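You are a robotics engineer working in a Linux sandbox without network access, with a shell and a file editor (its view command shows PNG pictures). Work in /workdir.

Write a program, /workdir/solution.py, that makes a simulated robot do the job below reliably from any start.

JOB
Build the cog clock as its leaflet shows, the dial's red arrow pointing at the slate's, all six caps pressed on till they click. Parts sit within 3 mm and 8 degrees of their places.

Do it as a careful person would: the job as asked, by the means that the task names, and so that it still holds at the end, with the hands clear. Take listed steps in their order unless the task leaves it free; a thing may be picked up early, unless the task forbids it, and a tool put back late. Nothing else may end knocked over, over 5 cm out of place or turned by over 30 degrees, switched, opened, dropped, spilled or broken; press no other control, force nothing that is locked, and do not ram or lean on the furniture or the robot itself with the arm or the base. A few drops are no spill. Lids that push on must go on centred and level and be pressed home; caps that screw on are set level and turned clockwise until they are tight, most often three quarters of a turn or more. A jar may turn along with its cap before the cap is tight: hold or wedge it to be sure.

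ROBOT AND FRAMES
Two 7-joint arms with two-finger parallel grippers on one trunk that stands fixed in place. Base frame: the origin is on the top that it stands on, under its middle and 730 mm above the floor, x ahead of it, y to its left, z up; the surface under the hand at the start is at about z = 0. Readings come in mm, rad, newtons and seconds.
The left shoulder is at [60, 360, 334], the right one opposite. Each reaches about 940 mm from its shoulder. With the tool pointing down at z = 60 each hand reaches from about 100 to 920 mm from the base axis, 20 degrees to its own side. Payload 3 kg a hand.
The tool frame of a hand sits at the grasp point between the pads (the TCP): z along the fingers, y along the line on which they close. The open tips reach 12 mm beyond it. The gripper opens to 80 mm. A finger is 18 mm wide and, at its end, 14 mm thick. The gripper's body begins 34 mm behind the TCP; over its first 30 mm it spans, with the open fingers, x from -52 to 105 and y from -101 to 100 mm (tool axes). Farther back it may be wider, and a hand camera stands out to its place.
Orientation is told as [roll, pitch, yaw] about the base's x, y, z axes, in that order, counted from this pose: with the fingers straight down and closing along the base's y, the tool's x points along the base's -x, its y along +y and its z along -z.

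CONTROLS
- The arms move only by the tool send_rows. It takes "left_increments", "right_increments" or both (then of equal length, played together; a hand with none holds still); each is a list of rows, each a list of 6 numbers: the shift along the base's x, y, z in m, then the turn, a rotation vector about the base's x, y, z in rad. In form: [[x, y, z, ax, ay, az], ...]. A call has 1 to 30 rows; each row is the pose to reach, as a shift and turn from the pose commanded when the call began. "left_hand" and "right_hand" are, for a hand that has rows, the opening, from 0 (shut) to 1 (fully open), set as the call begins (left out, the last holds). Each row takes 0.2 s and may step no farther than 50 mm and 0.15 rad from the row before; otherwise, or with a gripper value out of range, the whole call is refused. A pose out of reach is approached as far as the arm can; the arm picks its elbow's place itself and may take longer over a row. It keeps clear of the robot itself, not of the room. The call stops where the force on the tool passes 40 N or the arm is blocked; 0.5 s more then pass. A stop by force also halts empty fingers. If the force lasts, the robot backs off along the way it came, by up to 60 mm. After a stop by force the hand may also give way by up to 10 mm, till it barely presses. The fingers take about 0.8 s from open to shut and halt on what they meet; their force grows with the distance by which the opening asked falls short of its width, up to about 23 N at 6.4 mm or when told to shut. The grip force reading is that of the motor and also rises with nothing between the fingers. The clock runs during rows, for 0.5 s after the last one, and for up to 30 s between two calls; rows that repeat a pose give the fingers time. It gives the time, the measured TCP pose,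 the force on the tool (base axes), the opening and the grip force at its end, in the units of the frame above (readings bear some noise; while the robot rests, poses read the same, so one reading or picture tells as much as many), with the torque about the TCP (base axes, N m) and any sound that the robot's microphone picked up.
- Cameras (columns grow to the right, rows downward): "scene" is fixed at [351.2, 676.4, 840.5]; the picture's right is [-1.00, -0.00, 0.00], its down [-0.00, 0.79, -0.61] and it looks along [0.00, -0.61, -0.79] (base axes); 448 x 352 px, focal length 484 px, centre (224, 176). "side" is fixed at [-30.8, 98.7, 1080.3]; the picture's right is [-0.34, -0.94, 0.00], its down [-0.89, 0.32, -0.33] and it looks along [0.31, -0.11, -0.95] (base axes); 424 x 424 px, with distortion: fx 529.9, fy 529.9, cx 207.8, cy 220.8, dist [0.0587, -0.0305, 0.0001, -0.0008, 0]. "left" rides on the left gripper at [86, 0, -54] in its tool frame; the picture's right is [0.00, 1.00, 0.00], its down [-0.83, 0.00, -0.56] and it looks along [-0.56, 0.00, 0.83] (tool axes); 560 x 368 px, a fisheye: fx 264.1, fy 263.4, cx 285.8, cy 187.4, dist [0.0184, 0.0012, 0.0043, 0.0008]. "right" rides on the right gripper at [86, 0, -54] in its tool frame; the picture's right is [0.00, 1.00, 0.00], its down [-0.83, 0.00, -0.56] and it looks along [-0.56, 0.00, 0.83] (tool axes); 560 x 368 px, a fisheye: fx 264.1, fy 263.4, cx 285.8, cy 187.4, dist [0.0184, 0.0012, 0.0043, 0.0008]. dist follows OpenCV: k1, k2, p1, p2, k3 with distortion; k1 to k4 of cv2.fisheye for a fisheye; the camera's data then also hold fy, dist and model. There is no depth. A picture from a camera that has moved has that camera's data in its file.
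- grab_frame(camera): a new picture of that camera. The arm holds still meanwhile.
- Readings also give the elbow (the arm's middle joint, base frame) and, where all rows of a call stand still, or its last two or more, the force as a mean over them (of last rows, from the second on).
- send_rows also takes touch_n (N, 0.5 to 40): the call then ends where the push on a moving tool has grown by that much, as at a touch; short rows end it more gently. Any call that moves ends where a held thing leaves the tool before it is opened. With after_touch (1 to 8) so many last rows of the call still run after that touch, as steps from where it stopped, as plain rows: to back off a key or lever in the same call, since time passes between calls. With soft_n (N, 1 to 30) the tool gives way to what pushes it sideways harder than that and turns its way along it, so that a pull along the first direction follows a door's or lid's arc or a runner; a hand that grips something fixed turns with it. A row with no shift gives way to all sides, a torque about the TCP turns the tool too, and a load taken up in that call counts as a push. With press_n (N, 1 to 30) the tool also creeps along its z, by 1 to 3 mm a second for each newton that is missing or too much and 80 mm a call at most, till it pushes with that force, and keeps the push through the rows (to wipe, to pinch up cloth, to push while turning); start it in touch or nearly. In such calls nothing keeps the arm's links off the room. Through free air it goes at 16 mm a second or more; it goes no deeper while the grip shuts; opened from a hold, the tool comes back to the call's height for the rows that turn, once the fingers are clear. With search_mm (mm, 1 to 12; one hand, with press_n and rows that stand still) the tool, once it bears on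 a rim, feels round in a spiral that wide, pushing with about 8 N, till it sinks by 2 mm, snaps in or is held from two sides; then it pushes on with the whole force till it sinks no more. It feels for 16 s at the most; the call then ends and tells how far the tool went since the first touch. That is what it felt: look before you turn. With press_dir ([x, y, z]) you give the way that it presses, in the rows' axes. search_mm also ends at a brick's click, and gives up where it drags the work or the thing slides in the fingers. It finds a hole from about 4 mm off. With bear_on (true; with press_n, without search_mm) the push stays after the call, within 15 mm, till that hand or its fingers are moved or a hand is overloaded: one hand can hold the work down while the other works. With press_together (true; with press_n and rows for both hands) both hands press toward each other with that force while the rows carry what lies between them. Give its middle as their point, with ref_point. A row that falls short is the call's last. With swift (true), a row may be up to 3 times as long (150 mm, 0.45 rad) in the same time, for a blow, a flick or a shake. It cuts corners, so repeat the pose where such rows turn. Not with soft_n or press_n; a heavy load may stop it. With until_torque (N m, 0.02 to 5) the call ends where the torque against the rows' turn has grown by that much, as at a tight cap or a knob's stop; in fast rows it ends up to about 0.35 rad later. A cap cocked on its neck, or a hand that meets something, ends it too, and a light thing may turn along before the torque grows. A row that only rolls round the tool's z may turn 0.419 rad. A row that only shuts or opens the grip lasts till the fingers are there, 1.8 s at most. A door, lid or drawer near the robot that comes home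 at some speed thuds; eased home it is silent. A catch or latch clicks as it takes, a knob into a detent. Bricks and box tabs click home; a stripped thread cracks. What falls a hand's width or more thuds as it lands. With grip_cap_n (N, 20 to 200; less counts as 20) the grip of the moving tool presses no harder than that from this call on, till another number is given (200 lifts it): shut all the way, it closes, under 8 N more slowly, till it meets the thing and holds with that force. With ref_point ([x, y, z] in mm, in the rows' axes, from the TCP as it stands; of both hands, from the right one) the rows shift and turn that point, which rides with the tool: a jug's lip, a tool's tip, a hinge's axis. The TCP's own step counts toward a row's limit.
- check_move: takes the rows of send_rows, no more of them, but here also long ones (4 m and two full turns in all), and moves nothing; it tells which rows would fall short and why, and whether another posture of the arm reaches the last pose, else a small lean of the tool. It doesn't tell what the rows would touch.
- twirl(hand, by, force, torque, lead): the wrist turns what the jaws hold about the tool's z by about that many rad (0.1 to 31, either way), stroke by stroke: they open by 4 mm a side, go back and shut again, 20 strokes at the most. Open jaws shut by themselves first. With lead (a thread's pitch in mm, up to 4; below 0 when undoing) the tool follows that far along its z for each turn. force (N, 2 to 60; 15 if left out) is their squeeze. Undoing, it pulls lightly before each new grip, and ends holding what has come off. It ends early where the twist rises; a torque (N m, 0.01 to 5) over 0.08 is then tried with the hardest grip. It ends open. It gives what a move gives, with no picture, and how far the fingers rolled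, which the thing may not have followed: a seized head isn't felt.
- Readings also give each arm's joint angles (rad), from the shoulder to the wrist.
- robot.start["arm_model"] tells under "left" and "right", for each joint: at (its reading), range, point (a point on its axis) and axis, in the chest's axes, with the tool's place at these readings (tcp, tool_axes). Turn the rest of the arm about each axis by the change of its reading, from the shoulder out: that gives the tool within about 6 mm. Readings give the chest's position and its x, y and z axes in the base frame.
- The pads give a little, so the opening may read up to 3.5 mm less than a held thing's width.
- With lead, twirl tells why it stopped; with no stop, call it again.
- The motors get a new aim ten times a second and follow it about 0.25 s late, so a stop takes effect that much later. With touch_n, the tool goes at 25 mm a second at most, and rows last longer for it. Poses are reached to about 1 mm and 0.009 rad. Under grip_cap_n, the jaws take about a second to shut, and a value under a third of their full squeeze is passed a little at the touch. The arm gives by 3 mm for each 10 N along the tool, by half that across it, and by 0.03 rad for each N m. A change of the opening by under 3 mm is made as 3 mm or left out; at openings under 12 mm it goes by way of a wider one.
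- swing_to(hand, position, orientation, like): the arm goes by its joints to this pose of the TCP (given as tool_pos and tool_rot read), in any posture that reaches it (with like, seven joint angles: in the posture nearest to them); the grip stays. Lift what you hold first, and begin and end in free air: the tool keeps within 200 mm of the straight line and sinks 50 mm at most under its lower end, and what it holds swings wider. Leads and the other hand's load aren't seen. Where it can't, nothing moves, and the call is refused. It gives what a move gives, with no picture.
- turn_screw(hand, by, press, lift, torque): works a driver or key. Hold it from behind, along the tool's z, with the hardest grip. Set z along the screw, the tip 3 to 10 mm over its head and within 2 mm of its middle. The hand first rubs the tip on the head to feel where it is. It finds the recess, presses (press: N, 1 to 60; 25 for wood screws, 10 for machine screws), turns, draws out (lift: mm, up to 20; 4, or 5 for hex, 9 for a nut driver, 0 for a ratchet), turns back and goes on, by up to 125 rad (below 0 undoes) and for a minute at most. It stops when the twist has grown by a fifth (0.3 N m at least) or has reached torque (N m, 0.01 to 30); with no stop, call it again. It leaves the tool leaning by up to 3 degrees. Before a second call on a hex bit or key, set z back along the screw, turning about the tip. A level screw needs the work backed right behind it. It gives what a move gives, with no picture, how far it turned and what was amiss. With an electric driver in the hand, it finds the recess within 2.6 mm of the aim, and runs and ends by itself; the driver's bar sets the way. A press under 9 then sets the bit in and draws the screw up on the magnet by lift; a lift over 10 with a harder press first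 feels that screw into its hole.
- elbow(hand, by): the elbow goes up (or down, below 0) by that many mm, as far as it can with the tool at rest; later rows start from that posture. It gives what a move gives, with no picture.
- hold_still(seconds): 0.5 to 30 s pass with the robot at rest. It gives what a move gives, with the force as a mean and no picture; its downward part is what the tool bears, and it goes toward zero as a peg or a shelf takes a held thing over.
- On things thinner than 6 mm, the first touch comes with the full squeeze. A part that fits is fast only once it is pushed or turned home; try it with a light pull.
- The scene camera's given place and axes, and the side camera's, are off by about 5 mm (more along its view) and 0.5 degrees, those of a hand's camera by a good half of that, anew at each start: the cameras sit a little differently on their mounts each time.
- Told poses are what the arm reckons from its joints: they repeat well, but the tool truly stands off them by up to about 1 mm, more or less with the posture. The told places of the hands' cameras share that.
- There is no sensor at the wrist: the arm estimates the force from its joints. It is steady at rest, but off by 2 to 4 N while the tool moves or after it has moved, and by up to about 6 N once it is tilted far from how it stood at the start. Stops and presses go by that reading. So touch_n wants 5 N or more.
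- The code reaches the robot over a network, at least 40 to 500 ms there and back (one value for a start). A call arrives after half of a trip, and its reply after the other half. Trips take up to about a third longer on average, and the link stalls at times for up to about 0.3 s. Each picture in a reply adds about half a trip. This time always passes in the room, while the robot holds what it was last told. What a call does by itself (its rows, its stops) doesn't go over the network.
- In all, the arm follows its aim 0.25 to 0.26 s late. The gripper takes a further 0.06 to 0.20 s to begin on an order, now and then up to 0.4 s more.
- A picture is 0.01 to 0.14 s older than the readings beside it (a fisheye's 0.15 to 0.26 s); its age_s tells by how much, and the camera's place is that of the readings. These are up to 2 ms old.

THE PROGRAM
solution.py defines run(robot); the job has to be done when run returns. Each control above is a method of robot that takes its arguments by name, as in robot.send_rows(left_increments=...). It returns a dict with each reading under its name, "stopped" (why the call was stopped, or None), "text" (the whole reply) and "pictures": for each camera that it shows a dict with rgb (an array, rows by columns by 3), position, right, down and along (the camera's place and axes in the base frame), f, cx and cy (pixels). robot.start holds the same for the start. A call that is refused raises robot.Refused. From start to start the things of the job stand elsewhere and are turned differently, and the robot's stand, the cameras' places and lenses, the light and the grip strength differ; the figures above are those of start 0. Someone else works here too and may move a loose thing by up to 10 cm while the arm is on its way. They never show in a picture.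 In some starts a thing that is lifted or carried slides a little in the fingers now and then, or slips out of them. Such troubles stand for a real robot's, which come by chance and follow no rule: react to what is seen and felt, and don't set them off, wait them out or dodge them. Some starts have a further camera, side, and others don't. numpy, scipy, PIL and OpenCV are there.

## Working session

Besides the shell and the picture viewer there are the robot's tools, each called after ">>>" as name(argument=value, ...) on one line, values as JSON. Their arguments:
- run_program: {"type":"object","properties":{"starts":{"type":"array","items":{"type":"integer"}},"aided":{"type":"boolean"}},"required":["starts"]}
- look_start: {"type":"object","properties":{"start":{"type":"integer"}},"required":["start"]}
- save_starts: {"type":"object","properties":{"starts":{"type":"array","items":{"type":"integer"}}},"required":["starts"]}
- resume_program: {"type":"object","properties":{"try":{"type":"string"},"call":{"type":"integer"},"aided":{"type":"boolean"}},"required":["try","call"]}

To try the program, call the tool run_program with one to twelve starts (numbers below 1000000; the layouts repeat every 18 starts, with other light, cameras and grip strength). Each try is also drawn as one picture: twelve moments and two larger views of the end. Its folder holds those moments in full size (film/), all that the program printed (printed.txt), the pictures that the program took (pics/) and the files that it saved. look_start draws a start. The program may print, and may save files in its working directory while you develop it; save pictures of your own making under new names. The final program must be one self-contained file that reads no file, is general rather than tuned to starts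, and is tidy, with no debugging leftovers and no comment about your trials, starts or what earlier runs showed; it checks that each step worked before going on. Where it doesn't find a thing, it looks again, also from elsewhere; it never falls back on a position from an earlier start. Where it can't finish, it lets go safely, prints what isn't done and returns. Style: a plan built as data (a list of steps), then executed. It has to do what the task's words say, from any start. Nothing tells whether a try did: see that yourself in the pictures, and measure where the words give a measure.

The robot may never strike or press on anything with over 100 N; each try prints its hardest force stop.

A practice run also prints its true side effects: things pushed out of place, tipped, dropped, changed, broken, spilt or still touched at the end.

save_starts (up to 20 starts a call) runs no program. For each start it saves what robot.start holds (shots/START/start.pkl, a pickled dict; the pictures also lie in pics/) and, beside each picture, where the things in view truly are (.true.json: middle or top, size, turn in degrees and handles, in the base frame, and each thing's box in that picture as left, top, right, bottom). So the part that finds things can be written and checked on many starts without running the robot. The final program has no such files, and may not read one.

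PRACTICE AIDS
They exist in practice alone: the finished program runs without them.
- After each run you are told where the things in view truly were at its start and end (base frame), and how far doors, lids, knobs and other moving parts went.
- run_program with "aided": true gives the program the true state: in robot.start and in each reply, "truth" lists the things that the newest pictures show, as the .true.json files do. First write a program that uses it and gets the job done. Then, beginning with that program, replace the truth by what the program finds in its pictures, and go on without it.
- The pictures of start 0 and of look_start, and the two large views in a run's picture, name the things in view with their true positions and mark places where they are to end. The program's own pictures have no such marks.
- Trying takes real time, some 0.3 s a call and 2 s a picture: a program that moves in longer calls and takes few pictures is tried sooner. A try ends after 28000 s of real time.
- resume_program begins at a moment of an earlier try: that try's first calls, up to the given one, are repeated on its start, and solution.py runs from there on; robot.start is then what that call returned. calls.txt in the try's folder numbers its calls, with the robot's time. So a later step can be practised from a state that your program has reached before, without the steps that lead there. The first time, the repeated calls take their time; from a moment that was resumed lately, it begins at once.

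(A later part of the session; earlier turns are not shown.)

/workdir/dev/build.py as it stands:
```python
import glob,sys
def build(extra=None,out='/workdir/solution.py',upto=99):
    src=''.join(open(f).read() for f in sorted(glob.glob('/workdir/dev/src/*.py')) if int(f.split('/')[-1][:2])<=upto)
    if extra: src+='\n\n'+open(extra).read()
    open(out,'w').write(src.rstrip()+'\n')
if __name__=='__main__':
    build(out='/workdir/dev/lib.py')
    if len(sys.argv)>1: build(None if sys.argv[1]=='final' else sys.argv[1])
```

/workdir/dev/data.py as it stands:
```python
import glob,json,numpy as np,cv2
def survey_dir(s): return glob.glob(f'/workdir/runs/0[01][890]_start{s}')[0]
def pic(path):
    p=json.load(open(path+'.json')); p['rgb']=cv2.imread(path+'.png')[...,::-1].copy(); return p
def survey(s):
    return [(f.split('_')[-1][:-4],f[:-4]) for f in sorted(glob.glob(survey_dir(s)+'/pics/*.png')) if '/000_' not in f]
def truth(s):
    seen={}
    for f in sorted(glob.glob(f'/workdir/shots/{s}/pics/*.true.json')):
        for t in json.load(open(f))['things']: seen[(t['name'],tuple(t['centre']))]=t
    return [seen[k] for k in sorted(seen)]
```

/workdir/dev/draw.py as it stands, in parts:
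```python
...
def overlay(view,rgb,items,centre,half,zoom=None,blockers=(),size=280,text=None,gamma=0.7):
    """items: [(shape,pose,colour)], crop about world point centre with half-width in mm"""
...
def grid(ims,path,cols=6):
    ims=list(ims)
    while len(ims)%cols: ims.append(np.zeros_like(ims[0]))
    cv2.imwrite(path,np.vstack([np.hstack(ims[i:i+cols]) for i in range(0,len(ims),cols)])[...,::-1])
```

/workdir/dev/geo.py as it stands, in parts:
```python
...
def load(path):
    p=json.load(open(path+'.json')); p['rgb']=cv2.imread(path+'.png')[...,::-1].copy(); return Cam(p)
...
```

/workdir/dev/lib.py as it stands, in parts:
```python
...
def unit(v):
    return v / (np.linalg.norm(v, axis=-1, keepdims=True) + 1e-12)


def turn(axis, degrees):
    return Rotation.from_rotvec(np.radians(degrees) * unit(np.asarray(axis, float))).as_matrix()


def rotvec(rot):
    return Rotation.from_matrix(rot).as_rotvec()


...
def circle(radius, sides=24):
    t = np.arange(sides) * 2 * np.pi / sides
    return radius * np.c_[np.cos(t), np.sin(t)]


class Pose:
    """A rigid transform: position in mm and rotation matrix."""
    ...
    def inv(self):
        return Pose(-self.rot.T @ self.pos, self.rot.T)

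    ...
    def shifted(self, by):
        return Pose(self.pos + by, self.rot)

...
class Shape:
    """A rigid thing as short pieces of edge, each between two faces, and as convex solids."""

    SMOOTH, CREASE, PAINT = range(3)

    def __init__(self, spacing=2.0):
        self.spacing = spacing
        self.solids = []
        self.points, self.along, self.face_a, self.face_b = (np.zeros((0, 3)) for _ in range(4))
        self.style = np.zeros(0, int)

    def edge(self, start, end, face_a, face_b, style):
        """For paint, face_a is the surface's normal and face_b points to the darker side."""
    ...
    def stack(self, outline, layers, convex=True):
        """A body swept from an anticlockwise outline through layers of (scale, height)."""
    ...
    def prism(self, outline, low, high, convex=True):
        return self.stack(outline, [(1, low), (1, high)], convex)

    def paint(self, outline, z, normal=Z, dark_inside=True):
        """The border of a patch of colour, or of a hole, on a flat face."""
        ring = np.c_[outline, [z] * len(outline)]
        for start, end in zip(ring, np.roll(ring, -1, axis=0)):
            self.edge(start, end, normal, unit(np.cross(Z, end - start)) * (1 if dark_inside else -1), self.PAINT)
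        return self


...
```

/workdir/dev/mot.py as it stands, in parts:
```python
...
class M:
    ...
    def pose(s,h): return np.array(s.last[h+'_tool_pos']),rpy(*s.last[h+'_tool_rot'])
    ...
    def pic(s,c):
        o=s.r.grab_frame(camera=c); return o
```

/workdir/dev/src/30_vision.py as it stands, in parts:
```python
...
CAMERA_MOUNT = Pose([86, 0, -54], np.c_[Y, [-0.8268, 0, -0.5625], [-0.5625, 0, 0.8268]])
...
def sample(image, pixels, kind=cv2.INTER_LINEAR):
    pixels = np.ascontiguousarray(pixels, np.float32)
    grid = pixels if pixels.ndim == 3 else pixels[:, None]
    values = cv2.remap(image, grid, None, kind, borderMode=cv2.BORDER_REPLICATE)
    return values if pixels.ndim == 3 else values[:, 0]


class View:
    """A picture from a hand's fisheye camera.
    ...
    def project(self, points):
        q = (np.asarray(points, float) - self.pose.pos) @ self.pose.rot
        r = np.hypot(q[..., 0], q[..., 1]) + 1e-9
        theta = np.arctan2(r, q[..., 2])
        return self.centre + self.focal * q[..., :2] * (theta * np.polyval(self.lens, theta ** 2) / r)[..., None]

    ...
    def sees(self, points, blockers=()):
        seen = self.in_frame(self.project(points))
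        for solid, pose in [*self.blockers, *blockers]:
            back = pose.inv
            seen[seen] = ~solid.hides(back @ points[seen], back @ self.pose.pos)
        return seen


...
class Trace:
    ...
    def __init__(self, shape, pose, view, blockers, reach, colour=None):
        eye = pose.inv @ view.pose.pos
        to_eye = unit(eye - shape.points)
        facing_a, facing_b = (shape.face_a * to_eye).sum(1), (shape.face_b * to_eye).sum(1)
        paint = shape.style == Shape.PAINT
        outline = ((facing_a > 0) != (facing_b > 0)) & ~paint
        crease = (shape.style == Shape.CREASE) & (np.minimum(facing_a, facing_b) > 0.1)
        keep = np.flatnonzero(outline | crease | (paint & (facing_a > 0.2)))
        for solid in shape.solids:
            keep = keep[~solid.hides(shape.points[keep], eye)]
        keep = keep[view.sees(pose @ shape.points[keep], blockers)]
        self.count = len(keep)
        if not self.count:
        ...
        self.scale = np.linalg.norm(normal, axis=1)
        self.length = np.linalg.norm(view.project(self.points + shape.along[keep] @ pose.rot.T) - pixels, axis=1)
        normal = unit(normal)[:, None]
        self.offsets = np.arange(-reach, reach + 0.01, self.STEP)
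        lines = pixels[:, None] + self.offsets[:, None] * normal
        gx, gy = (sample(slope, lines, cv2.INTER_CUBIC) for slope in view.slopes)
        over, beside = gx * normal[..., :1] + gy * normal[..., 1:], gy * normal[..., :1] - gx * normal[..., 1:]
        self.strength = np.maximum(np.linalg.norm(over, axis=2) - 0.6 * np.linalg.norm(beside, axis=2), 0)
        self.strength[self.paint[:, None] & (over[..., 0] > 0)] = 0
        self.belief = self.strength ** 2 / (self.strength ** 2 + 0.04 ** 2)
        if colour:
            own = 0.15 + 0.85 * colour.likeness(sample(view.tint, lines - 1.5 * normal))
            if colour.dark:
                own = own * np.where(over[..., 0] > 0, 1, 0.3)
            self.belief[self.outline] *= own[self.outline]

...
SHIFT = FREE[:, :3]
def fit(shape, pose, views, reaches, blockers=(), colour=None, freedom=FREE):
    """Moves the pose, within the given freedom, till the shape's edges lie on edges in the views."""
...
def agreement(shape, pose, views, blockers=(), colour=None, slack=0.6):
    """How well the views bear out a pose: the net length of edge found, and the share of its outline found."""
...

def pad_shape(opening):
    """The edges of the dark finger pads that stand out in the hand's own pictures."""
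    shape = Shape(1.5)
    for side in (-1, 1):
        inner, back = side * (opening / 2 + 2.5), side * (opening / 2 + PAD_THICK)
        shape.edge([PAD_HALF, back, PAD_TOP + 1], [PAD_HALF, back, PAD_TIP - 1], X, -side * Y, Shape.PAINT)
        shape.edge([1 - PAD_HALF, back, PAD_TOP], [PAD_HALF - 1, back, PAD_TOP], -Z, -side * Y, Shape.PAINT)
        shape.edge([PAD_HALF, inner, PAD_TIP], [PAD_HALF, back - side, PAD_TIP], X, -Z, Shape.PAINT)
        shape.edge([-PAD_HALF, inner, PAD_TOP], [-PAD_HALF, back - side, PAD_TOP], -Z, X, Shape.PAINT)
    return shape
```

View /workdir/view/a.png

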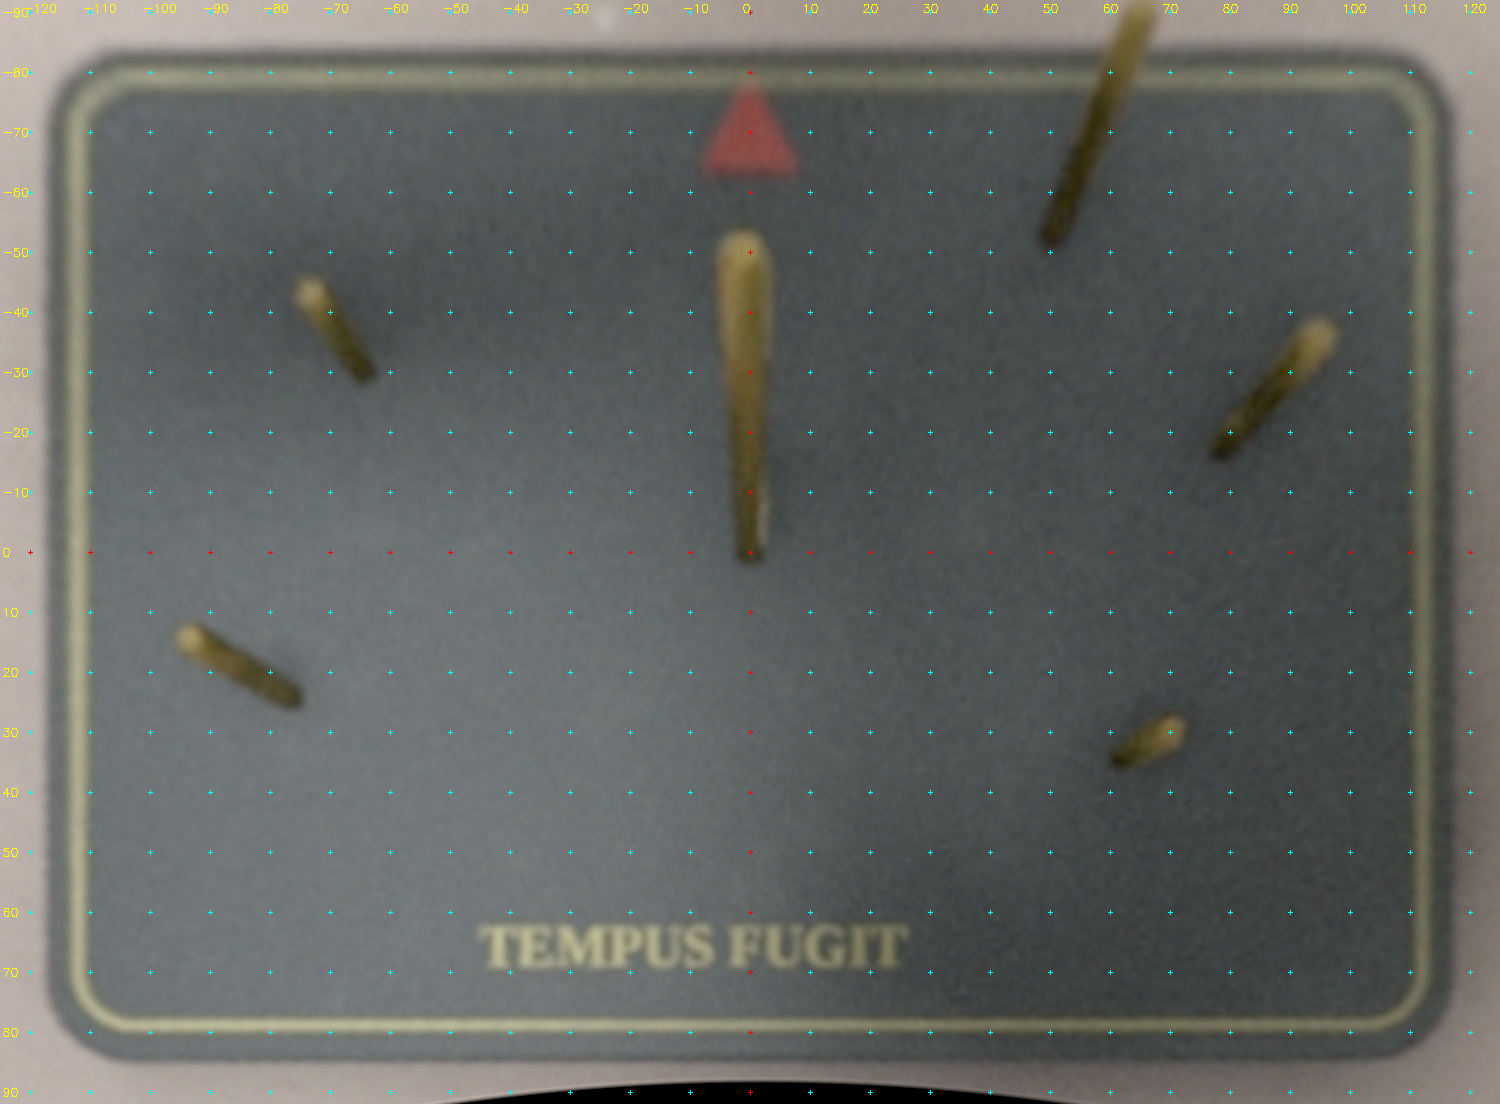

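```bash
cd /workdir; python - <<'E'
import re
p='dev/src/20_shapes.py'; s=open(p).read()
s=s.replace("SMOOTH, CREASE, PAINT = range(3)","SMOOTH, CREASE, PAINT, LIGHT_LINE, DARK_LINE = range(5)")
s=s.replace('''    def paint(self, outline, z, normal=Z, dark_inside=True):
        """The border of a patch of colour, or of a hole, on a flat face."""
        ring = np.c_[outline, [z] * len(outline)]
        for start, end in zip(ring, np.roll(ring, -1, axis=0)):
            self.edge(start, end, normal, unit(np.cross(Z, end - start)) * (1 if dark_inside else -1), self.PAINT)
        return self
''','''    def paint(self, outline, z, normal=Z, style=PAINT):
        """A drawn line on a flat face, or the border of a patch or hole that is dark on the outline's left."""
        ring = np.c_[outline, [z] * len(outline)]
        for start, end in zip(ring, np.roll(ring, -1, axis=0)):
            self.edge(start, end, normal, unit(np.cross(Z, end - start)), style)
        return self
''')
open(p,'w').write(s)
p='dev/src/30_vision.py'; s=open(p).read()
s=s.replace("paint = shape.style == Shape.PAINT","paint = shape.style >= Shape.PAINT")
s=s.replace('''        self.strength[self.paint[:, None] & (over[..., 0] > 0)] = 0
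''','''        self.strength[self.paint[:, None] & (over[..., 0] > 0)] = 0
        for style, sign in (Shape.LIGHT_LINE, 1), (Shape.DARK_LINE, -1):
            rows = shape.style[keep] == style
            rise = np.pad(sign * over[rows, :, 0], ((0, 0), (3, 3)))
            self.strength[rows] = np.sqrt(np.maximum(rise[:, :-6], 0) * np.maximum(-rise[:, 6:], 0))
''')
open(p,'w').write(s)
E
cat > dev/src/25_catalogue.py <<'E'
# ---------------------------------------------------------------- the kit

BOARD_TOP, SLATE_TOP = 12.0, 24.0
SLATE_HALF = np.array([118.0, 85.0])
BORE, DISC, BLADE = 2.8, 3.0, 2.0


@dataclass(frozen=True)
class Colour:
    """The tints that a material shows, measured from the board's: a line from dull to full, and a margin."""
    dull: tuple
    full: tuple
    margin: float
    dark: bool = False

    def likeness(self, tint):
        span = np.subtract(self.full, self.dull)
        share = np.clip((tint - self.dull) @ span / (span @ span), 0, 1)
        miss = np.linalg.norm(tint - self.dull - share[..., None] * span, axis=-1)
        return 1 / (1 + (miss / self.margin) ** 4)


BRASS = Colour((0.0, -0.3), (0.25, -1.2), 0.13)
COPPER = Colour((0.25, -0.18), (0.8, -0.55), 0.14)
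TEAL = Colour((-0.6, 0.03), (-1.6, 0.1), 0.15)
RED = Colour((0.35, 0.03), (1.3, 0.0), 0.14)
TAN = Colour((0.02, -0.17), (0.2, -0.45), 0.11)
STEEL = Colour((-0.14, 0.04), (-0.22, 0.08), 0.09)
PEARL = Colour((-0.1, -0.03), (-0.2, -0.02), 0.08)
CREAM = Colour((-0.13, -0.06), (-0.17, -0.1), 0.09)
BLACK = Colour((-0.12, 0.03), (-0.24, 0.06), 0.11, dark=True)


@dataclass(frozen=True, eq=False)
class Kind:
    """A sort of part. Its frame lies in the middle of its foot, with z along the bore."""
    name: str
    family: str
    colour: Colour
    shape: Shape
    hull: np.ndarray
    height: float
    hub: float
    period: float

    @property
    def middle(self):
        return (self.hull.min(axis=0) + self.hull.max(axis=0)) / 2

    @property
    def reach(self):
        return np.linalg.norm(self.hull - self.middle, axis=1).max()


def drum(radius, low, high, spacing=3.0):
    """Points on the side of a cylinder."""
    ring = circle(radius, max(16, round(2 * np.pi * radius / spacing)))
    return np.vstack([np.c_[ring, [z] * len(ring)] for z in np.linspace(low, high, round((high - low) / spacing) + 1)])


def disc(radius):
    return np.vstack([drum(r, 0, DISC) for r in np.arange(radius, 9, -4)])


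def hub(radius, height):
    return Shape().prism(circle(radius), 0, height).paint(circle(BORE, 12), height).paint(circle(BORE, 12), 0, -Z)


def wheel(name, colour, diameter, spokes):
    shape, rim, pitch = hub(8, 12), diameter / 2 - 7.5, 2 * np.pi / spokes
    for k in range(spokes):
        arc = np.linspace((k + 1) * pitch - np.arcsin(2 / rim), k * pitch + np.arcsin(2 / rim), round(rim * pitch / 4))
        t, r = np.r_[(k + 0.5) * pitch, arc], np.r_[2 / np.sin(pitch / 2), [rim] * len(arc)]
        shape.prism(np.c_[r * np.cos(t), r * np.sin(t)], 0, DISC, convex=False)
    return Kind(name, "wheel", colour, shape, np.vstack([drum(8, 0, 12), disc(diameter / 2)]), 12, 8, 360 / spokes)


def dial():
    shape = hub(8, 12).prism(circle(44, 48), 0, DISC).paint(circle(39.7, 48), DISC, style=Shape.DARK_LINE)
    shape.paint([(-5.8, 13.2), (5.8, 13.2), (0, 24.5)], DISC)
    return Kind("dial", "dial", CREAM, shape, np.vstack([drum(8, 0, 12), disc(44)]), 12, 8, 360)


def spacer(name, colour, height):
    return Kind(name, "spacer", colour, hub(8, height), drum(8, 0, height), height, 8, 0)


def cap():
    shape = Shape().stack(circle(8), [(1, 0), (1, 6.5), (0.9, 9), (0.68, 10.8), (0.35, 11.8), (0.05, 12)])
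    return Kind("cap", "cap", PEARL, shape.paint(circle(BORE, 12), 0, -Z), drum(8, 0, 12), 12, 8, 0)


def clock_hand(name, length, width):
    blade = np.array([(-0.3 * width, 4), (0.3 * width, 4), (width / 2, 0.64 * length), (0, length), (-width / 2, 0.64 * length)])
    shape = hub(7.5, 9).prism(blade, 0, BLADE)
    rim = np.vstack([np.linspace(a, b, 9) for a, b in zip(blade[1:], np.roll(blade, -1, axis=0)[1:])])
    hull = np.vstack([drum(7.5, 0, 9), *(np.c_[rim, [z] * len(rim)] for z in (0, BLADE))])
    return Kind(name, "hand", BLACK, shape, hull, 9, 7.5, 360)


KINDS = {kind.name: kind for kind in [
    wheel("big steel wheel", STEEL, 69, 5), wheel("big brass wheel", BRASS, 75, 6), wheel("teal wheel", TEAL, 53, 4),
    wheel("copper wheel", COPPER, 55, 5), wheel("small brass wheel", BRASS, 45, 3), dial(), cap(),
    spacer("tall spacer", TAN, 30), spacer("middle spacer", RED, 20), spacer("short spacer", BLACK, 10),
    clock_hand("hour hand", 29.5, 8), clock_hand("minute hand", 40.5, 6)]}

# The slate's pins: x, y and height in the slate's frame, whose y points along the red arrow.
PINS = {"centre": (0, 0, 68), "lower right": (62, -34, 20), "upper left": (-64, 30, 20),
        "right": (78, 17, 30), "left": (-76, -24, 30), "upper right": (50, 52, 40)}


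def rounded(half, radius):
    corner = circle(radius, 16)
    return np.vstack([corner[np.arange(4 * k, 4 * k + 5) % 16] + (np.array(half) - radius) * sign
                      for k, sign in enumerate([(1, 1), (-1, 1), (-1, -1), (1, -1)])])


def slate_shape():
    shape = Shape(3.0).paint(rounded((111.1, 78.15), 9), 0, style=Shape.LIGHT_LINE).paint([(-8.5, 62.3), (0, 77.5), (8.5, 62.3)], 0)
    for x, y, height in PINS.values():
        for u, v in zip(circle(2.5, 16), np.roll(circle(1, 16), 1, axis=0)):
            faces = [turn(Z, half) @ [*unit(u), 0] for half in (-11.25, 11.25)]
            shape.edge([x + u[0], y + u[1], 3], [x + u[0], y + u[1], height - 5], *faces, Shape.SMOOTH)
    return shape


SLATE = slate_shape()


E
sed -i 's/for u, v in zip(circle(2.5, 16), np.roll(circle(1, 16), 1, axis=0)):/for u in circle(2.5, 16):/' dev/src/25_catalogue.py
sed -i 's/^PAD_HALF, PAD_THICK.*/PAD_CORNERS = np.array([[9.6, 8.2, 9.0], [9.0, 8.4, -4.8], [-6.7, 6.95, -5.5]])/' dev/src/30_vision.py
python - <<'E'
p='/workdir/dev/src/30_vision.py'; s=open(p).read()
i=s.index('def pad_shape')
s=s[:i]+'''def pad_shape(opening):
    """The edges of the dark finger pads that stand out in the hand's own pictures."""
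    shape = Shape(1.0)
    for side in (-1, 1):
        tip, heel, far = (PAD_CORNERS + Y * opening / 2) * [1, side, 1]
        inward = -side * Y
        shape.edge(heel + Z, tip - Z, X, inward, Shape.PAINT)
        shape.edge(heel + 1.3 * inward - X, far + X, -Z, inward, Shape.PAINT)
        shape.edge(tip + inward, tip + 6 * inward, X, -Z, Shape.PAINT)
        shape.edge(far + inward, far + 5 * inward, -Z, X, Shape.PAINT)
    return shape


'''
open(p,'w').write(s)
E
python dev/build.py; cat > /tmp/a.py <<'E'
import sys; sys.path.insert(0,'dev')
from lib import *; import lib,data,draw,pickle
np.set_printoptions(precision=2,suppress=True,linewidth=200)
ims=[];res=[]
for s in range(18):
  sl=[t for t in data.truth(s) if 'slate' in t['name']][0]; T=Pose([*sl['centre'][:2],24],turn(Z,sl['yaw']))
  for h in('left','right'):
    out=[]; ps=[data.pic(f) for a,f in data.survey(s) if a==h]
    for p in ps:
        v=View(p,80); v.blockers=[]
        sh=pad_shape(80); q=fit(sh,v.tool,[v],[14,14,8,6,4,3,2,2],freedom=SHIFT)
        out.append(np.r_[(v.tool.inv@q).pos,agreement(sh,q,[v])[1]])
    out=np.array(out); m=np.median(out,0)
    if s<3: ims+=[draw.overlay(v,p['rgb'],[(sh,q,(255,0,0))],v.tool@[0,y,0],20) for y in(-45,45)]
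    E=[]
    for p in ps:
        v=View(p,80,CAMERA_MOUNT.shifted(-m[:3])); q=fit(SLATE,T,[v],[8,8,6,4,3,2,2]); a=agreement(SLATE,q,[v])
        if a[0]>200:
            # camera error in the tool's axes, given the truth
            E.append(np.r_[v.tool.rot.T@(q.pos-T.pos),np.degrees(v.tool.rot.T@rotvec(q.rot@T.rot.T)),q.pos[2]-24,a[1]])
    print(s,h,m,out.std(0).max().round(2),len(E),np.mean(E,0),np.std(E,0)[:3]); res.append(np.r_[m,np.mean(E,0)])
draw.grid(ims,'view/a.png'); print(np.mean(res,0),np.std(res,0))
E
python /tmp/a.py
```

```text
0 left [ 2.84  1.3  -3.28  0.76] 0.03 3 [-0.37 -1.59  2.09  0.43 -0.04 -0.04 -1.98  0.86] [0.32 0.41 0.64]
0 right [ 0.86 -1.26 -3.96  0.76] 0.03 3 [-0.99 -0.78  1.06  0.19 -0.22  0.28 -1.4   0.88] [0.28 0.51 0.5 ]
1 left [-0.16  1.7  -0.09  0.76] 0.05 4 [-1.35 -2.39  1.48  0.26 -0.21  0.03 -1.96  0.84] [0.95 0.26 0.43]
1 right [-0.6  -0.51  0.12  0.78] 0.02 5 [-0.25 -0.1   1.38  0.04 -0.05 -0.11 -1.28  0.86] [0.73 0.47 0.49]
2 left [ 2.85 -0.44 -6.19  0.7 ] 0.04 2 [-0.64  0.82  1.38 -0.17  0.29 -0.06 -1.56  0.86] [0.37 0.28 0.46]
2 right [ 2.53 -3.78 -0.36  0.78] 0.03 4 [-0.25 -1.4  -0.2   0.64  0.1   0.47  0.08  0.87] [1.2  0.87 0.98]
3 left [-1.17 -0.13  2.37  0.8 ] 0.04 3 [-1.88 -0.35  0.75  0.   -0.08 -0.1  -1.64  0.84] [0.35 0.39 0.25]
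3 right [ 0.9   0.16 -3.74  0.75] 0.03 3 [-0.33 -1.85  0.57  0.07  0.23  0.18 -0.7   0.9 ] [0.71 0.14 0.33]
4 left [ 2.09  0.3  -1.15  0.7 ] 0.02 3 [-0.05  0.37  1.95  0.16  0.4  -0.76 -1.76  0.82] [1.75 0.38 0.54]
4 right [-0.84 -0.78  0.02  0.76] 0.04 3 [-0.49 -1.15  1.31  0.7   0.05 -0.24 -1.31  0.86] [0.96 0.85 1.39]
5 left [-1.59 -1.31 -3.36  0.7 ] 0.07 2 [-1.55  1.34  0.84 -0.19 -0.56  0.17 -1.57  0.9 ] [0.95 0.18 0.25]
5 right [ 3.45 -0.79 -0.8   0.79] 0.03 3 [-0.76 -0.45  0.52 -0.18 -0.01 -0.07 -0.77  0.86] [0.84 0.94 0.23]
6 left [ 2.08  0.88 -3.08  0.76] 0.04 2 [-0.91  1.37  3.3  -1.72  2.03 -0.29 -3.4   0.78] [0.54 0.38 1.61]
6 right [ 1.6   0.48 -1.15  0.7 ] 0.03 4 [-0.46  0.16  1.62  0.11  0.15 -0.11 -1.59  0.86] [1.29 0.9  1.16]
7 left [ 0.43 -0.75  0.35  0.76] 0.04 3 [ 1.46 -1.44  2.69 -0.28  0.57 -0.11 -1.5   0.84] [0.61 0.16 0.77]
7 right [ 2.76  0.13 -2.26  0.75] 0.03 4 [-0.18 -1.62  0.96  0.32 -0.17 -0.38 -0.88  0.85] [0.82 0.65 0.66]
8 left [2.22 2.88 2.08 0.76] 0.04 3 [ 0.53  1.19  2.68 -0.24  0.41 -0.26 -2.03  0.82] [0.75 0.31 1.25]
8 right [ 6.61 -1.86 -3.96  0.7 ] 3.35 4 [-0.21 -1.28  0.77  0.26  0.14 -0.26 -0.73  0.86] [0.87 0.79 0.25]
9 left [ 2.98 -1.07 -3.78  0.75] 0.03 4 [ 0.61 -0.29  2.52  0.02  0.2   0.07 -1.8   0.85] [0.49 0.96 0.62]
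9 right [1.55 0.59 1.24 0.79] 0.03 4 [-0.88  0.45  1.45 -0.22  0.06 -0.13 -1.68  0.84] [0.62 0.12 0.54]
10 left [ 0.08  2.51 -6.85  0.7 ] 0.04 2 [-1.55  1.67  1.03 -0.26  0.29 -0.34 -1.74  0.84] [0.73 0.83 1.1 ]
10 right [ 0.91  1.47 -2.62  0.75] 0.04 4 [-2.49 -0.11  0.67 -0.12 -0.18 -0.21 -1.88  0.87] [0.33 0.31 0.6 ]
11 left [-0.85  1.46  1.05  0.77] 0.03 3 [-1.06  0.5   2.03 -0.26 -0.15 -0.33 -2.28  0.86] [0.62 0.29 0.71]
11 right [-0.95 -1.87  1.36  0.78] 0.03 3 [-0.08 -0.12  1.38  0.19 -0.04 -0.18 -1.2   0.86] [1.07 0.73 0.32]
12 left [ 2.9  -0.32 -0.23  0.7 ] 0.03 2 [ 0.36  0.23  2.62 -0.44  0.32  0.33 -2.11  0.87] [0.11 0.72 0.47]
12 right [ 1.65 -2.37 -0.67  0.77] 0.03 3 [ 0.09 -1.38  1.83 -0.11  0.35  0.09 -1.49  0.9 ] [0.43 0.19 1.1 ]
13 left [ 1.51 -2.59  4.13  0.82] 0.03 2 [ 0.28 -0.77  2.39  0.08  0.18 -0.1  -1.91  0.87] [0.16 0.06 0.05]
13 right [0.66 0.51 0.41 0.73] 0.03 4 [ 0.52 -0.83  1.96 -0.34  0.21  0.14 -1.4   0.9 ] [0.81 0.83 1.2 ]
14 left [ 1.82 -0.33 -1.74  0.74] 0.02 2 [-1.06  1.43  2.07 -0.14  0.07  0.03 -2.36  0.9 ] [0.7  0.03 0.22]
14 right [ 3.82  0.45 -3.05  0.73] 0.03 5 [-0.95 -0.97  0.93  0.15  0.08 -0.28 -1.26  0.87] [0.86 0.68 0.58]
15 left [ 4.97 -1.56 -1.28  0.77] 0.03 4 [-0.84  0.67  1.68 -0.25  0.13  0.17 -1.87  0.86] [0.66 0.39 0.86]
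15 right [ 2.8  -1.91 -2.92  0.79] 0.04 3 [-0.12 -0.87  1.07 -0.16  0.24  0.3  -1.02  0.8 ] [0.29 0.29 0.36]
16 left [ 3.6  -0.31 -3.95  0.72] 0.04 4 [-1.07 -0.4   1.13  0.13  0.21 -0.46 -1.51  0.87] [1.23 1.15 0.82]
16 right [ 0.66  2.2  -3.43  0.76] 0.04 3 [ 0.03 -2.31  1.2   0.25 -0.04  0.03 -1.08  0.89] [0.65 0.54 0.27]
17 left [ 1.64 -0.96 -2.24  0.73] 0.03 3 [-1.86 -0.46  1.33 -0.17 -0.02 -0.18 -2.09  0.85] [0.27 0.39 0.49]
17 right [ 2.17 -0.16 -4.5   0.75] 0.03 5 [-0.53 -1.18  1.68  0.09  0.12  0.08 -1.72  0.87] [1.02 0.58 0.62]
[ 1.63 -0.22 -1.6   0.75 -0.53 -0.39  1.5  -0.03  0.14 -0.07 -1.57  0.86] [1.76 1.45 2.4  0.03 0.79 1.06 0.73 0.39 0.38 0.24 0.59 0.03]
```

View /workdir/view/a.png

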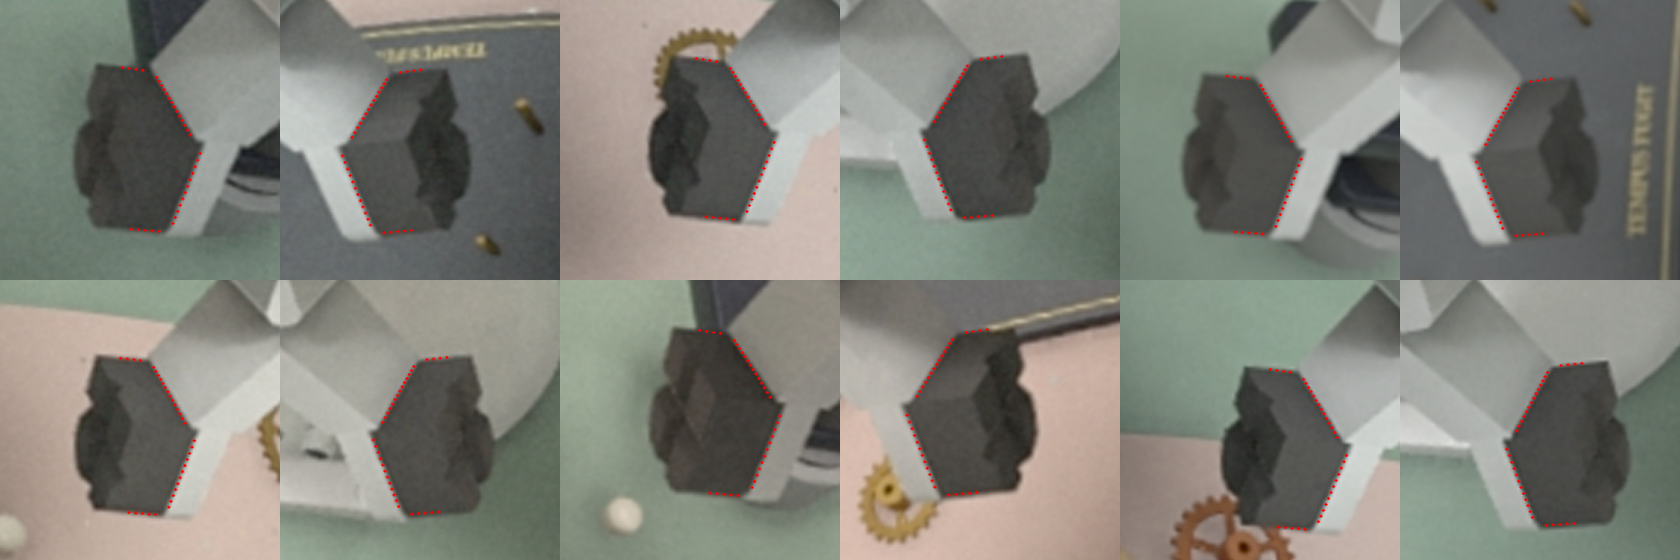

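```bash
cd /workdir; sed -i 's/^PAD_CORNERS = .*/PAD_CORNERS = np.array([[10.8, 8.2, 7.45], [10.2, 8.4, -6.35], [-5.5, 6.95, -7.05]])/' dev/src/30_vision.py
cat >> dev/src/30_vision.py <<'E'
def find_mount(picture, opening):
    """Where the camera truly sits on its hand, judged by where it sees the finger pads."""
    view, pads = View(picture, opening), pad_shape(opening)
    view.blockers = []
    guesses = [view.tool @ Pose(CAMERA_MOUNT.rot @ offset) for offset in product((-4, 0, 4), (-4, 0, 4), (-4, 4))]
    fits = [fit(pads, guess, [view], (8, 6, 4, 3, 2, 2), freedom=SHIFT) for guess in guesses]
    best = max(fits, key=lambda pose: agreement(pads, pose, [view])[0])
    return CAMERA_MOUNT.shifted(-(view.tool.inv @ best).pos)


E
python dev/build.py; cat >> dev/data.py <<'E'
import pickle,os
def mounts(s):
    import lib
    f=f'/tmp/mount{s}.pkl'
    if not os.path.exists(f):
        pickle.dump({h:lib.find_mount(pic([p for a,p in survey(s) if a==h][0]),80).pos for h in('left','right')},open(f,'wb'))
    return {h:lib.Pose(p,lib.CAMERA_MOUNT.rot) for h,p in pickle.load(open(f,'rb')).items()}
def views(s):
    import lib
    m=mounts(s); out=[]
    for h,f in survey(s):
        p=pic(f); v=lib.View(p,80,m[h]); v.rgb=p['rgb']; v.side=h; out.append(v)
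    return out
E
cat > /tmp/a.py <<'E'
import sys; sys.path.insert(0,'dev')
from lib import *; import lib,data,draw,pickle
xs,ys=np.arange(800,-120,-2.5),np.arange(660,-740,-2.5)
G=np.stack([*np.meshgrid(xs,ys,indexing='ij'),np.zeros((len(xs),len(ys)))],-1)
ims=[]
for s in (2,4,6,8,9,12,13,14,16):
    acc=np.zeros(G.shape); W=np.zeros(G.shape[:2])
    for v in data.views(s):
        px=v.project(G); ok=v.sees(G.reshape(-1,3)).reshape(W.shape)
        w=ok*((v.pose.pos[2]/np.linalg.norm(G-v.pose.pos,axis=-1))**8)
        acc+=sample(v.rgb,px)*w[...,None]; W+=w
    im=(acc/(W[...,None]+1e-9)).astype(np.uint8)
    for x in range(0,800,100):
        for y in range(-700,700,100): cv2.circle(im,(int((660-y)/2.5),int((800-x)/2.5)),1,(0,0,255) if x and y else (255,0,0),-1)
    cv2.putText(im,str(s),(5,20),0,0.7,(255,255,0),2); ims.append(im)
draw.grid(ims,'view/a.png',3)
E
time python /tmp/a.py
```

```text
real	0m12.456s
user	0m22.067s
sys	0m0.431s
```

View /workdir/view/a.png

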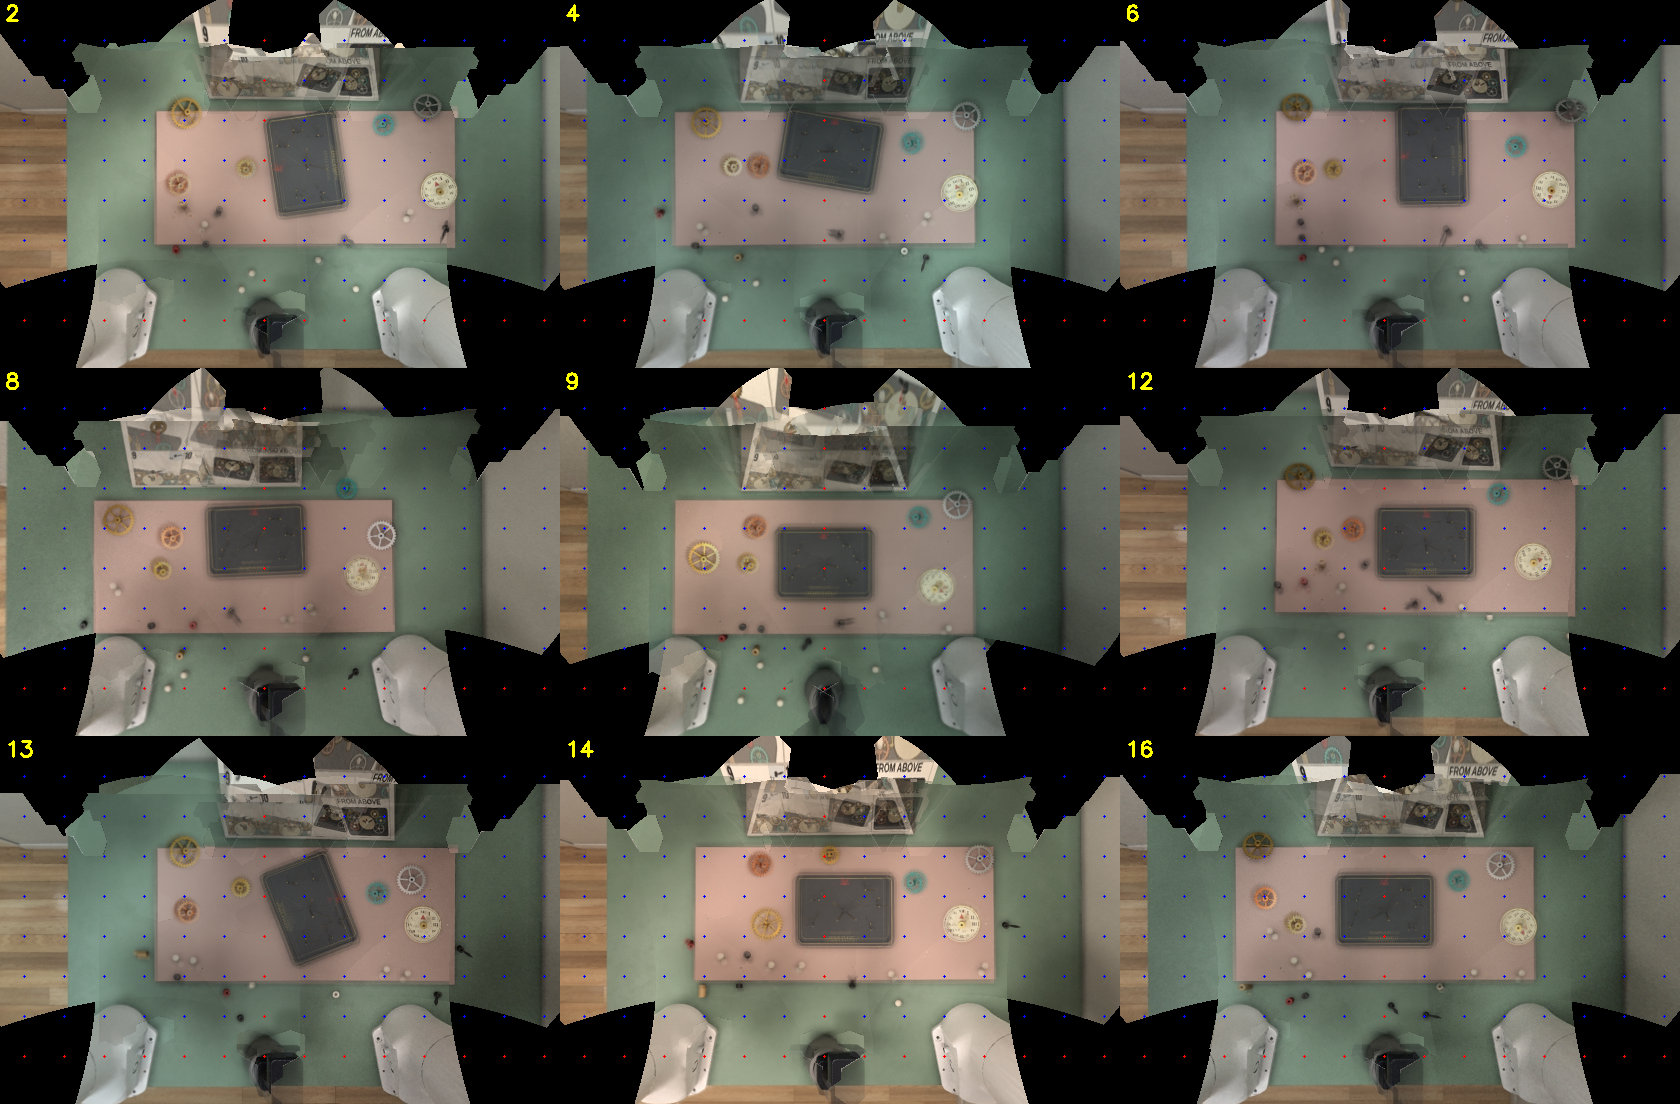

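```bash
cd /workdir; cat > /tmp/a.py <<'E'
import sys; sys.path.insert(0,'dev')
from lib import *; import lib,data,draw,pickle
xs,ys=np.arange(200,-120,-.6),np.arange(500,-500,-.6)
G=np.stack([*np.meshgrid(xs,ys,indexing='ij'),np.zeros((len(xs),len(ys)))],-1)
ims=[]
for s in (4,9):
    acc=np.zeros(G.shape); W=np.zeros(G.shape[:2])
    for v in data.views(s):
        px=v.project(G); ok=v.sees(G.reshape(-1,3)).reshape(W.shape)
        w=ok*((v.pose.pos[2]/np.linalg.norm(G-v.pose.pos,axis=-1))**30)
        acc+=sample(v.rgb,px)*w[...,None]; W+=w
    im=(255*(acc/(W[...,None]+1e-30)/255)**.7).astype(np.uint8)
    for x in range(-100,200,50):
        cv2.putText(im,str(x),(0,int((200-x)/.6)),0,0.4,(255,255,0))
        for y in range(-500,500,50):
            cv2.circle(im,(int((500-y)/.6),int((200-x)/.6)),2,(0,0,255) if x and y else (255,0,0),-1); cv2.putText(im,str(y),(int((500-y)/.6)-10,12),0,0.4,(255,255,0))
    ims.append(im)
draw.grid(ims,'view/a.png',1)
a=[cv2.resize(cv2.imread(f),(560,440)) for f in('shots/4/pics/000_scene.png','shots/9/pics/000_scene.png','shots/0/pics/000_side.png')]
im=cv2.imread('view/a.png'); b=np.hstack(a)[:,:im.shape[1]]; cv2.imwrite('view/a.png',np.vstack([im,b]))
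E
time python /tmp/a.py; ls shots/*/pics/000_side.png | tr '\n' ' '
```

```text
shots/0/pics/000_side.png shots/1/pics/000_side.png shots/10/pics/000_side.png shots/11/pics/000_side.png shots/12/pics/000_side.png shots/13/pics/000_side.png shots/14/pics/000_side.png shots/15/pics/000_side.png shots/16/pics/000_side.png shots/17/pics/000_side.png shots/2/pics/000_side.png shots/3/pics/000_side.png shots/4/pics/000_side.png shots/5/pics/000_side.png shots/6/pics/000_side.png shots/7/pics/000_side.png shots/8/pics/000_side.png shots/9/pics/000_side.png 
real	0m10.166s
user	0m18.595s
sys	0m0.672s
```

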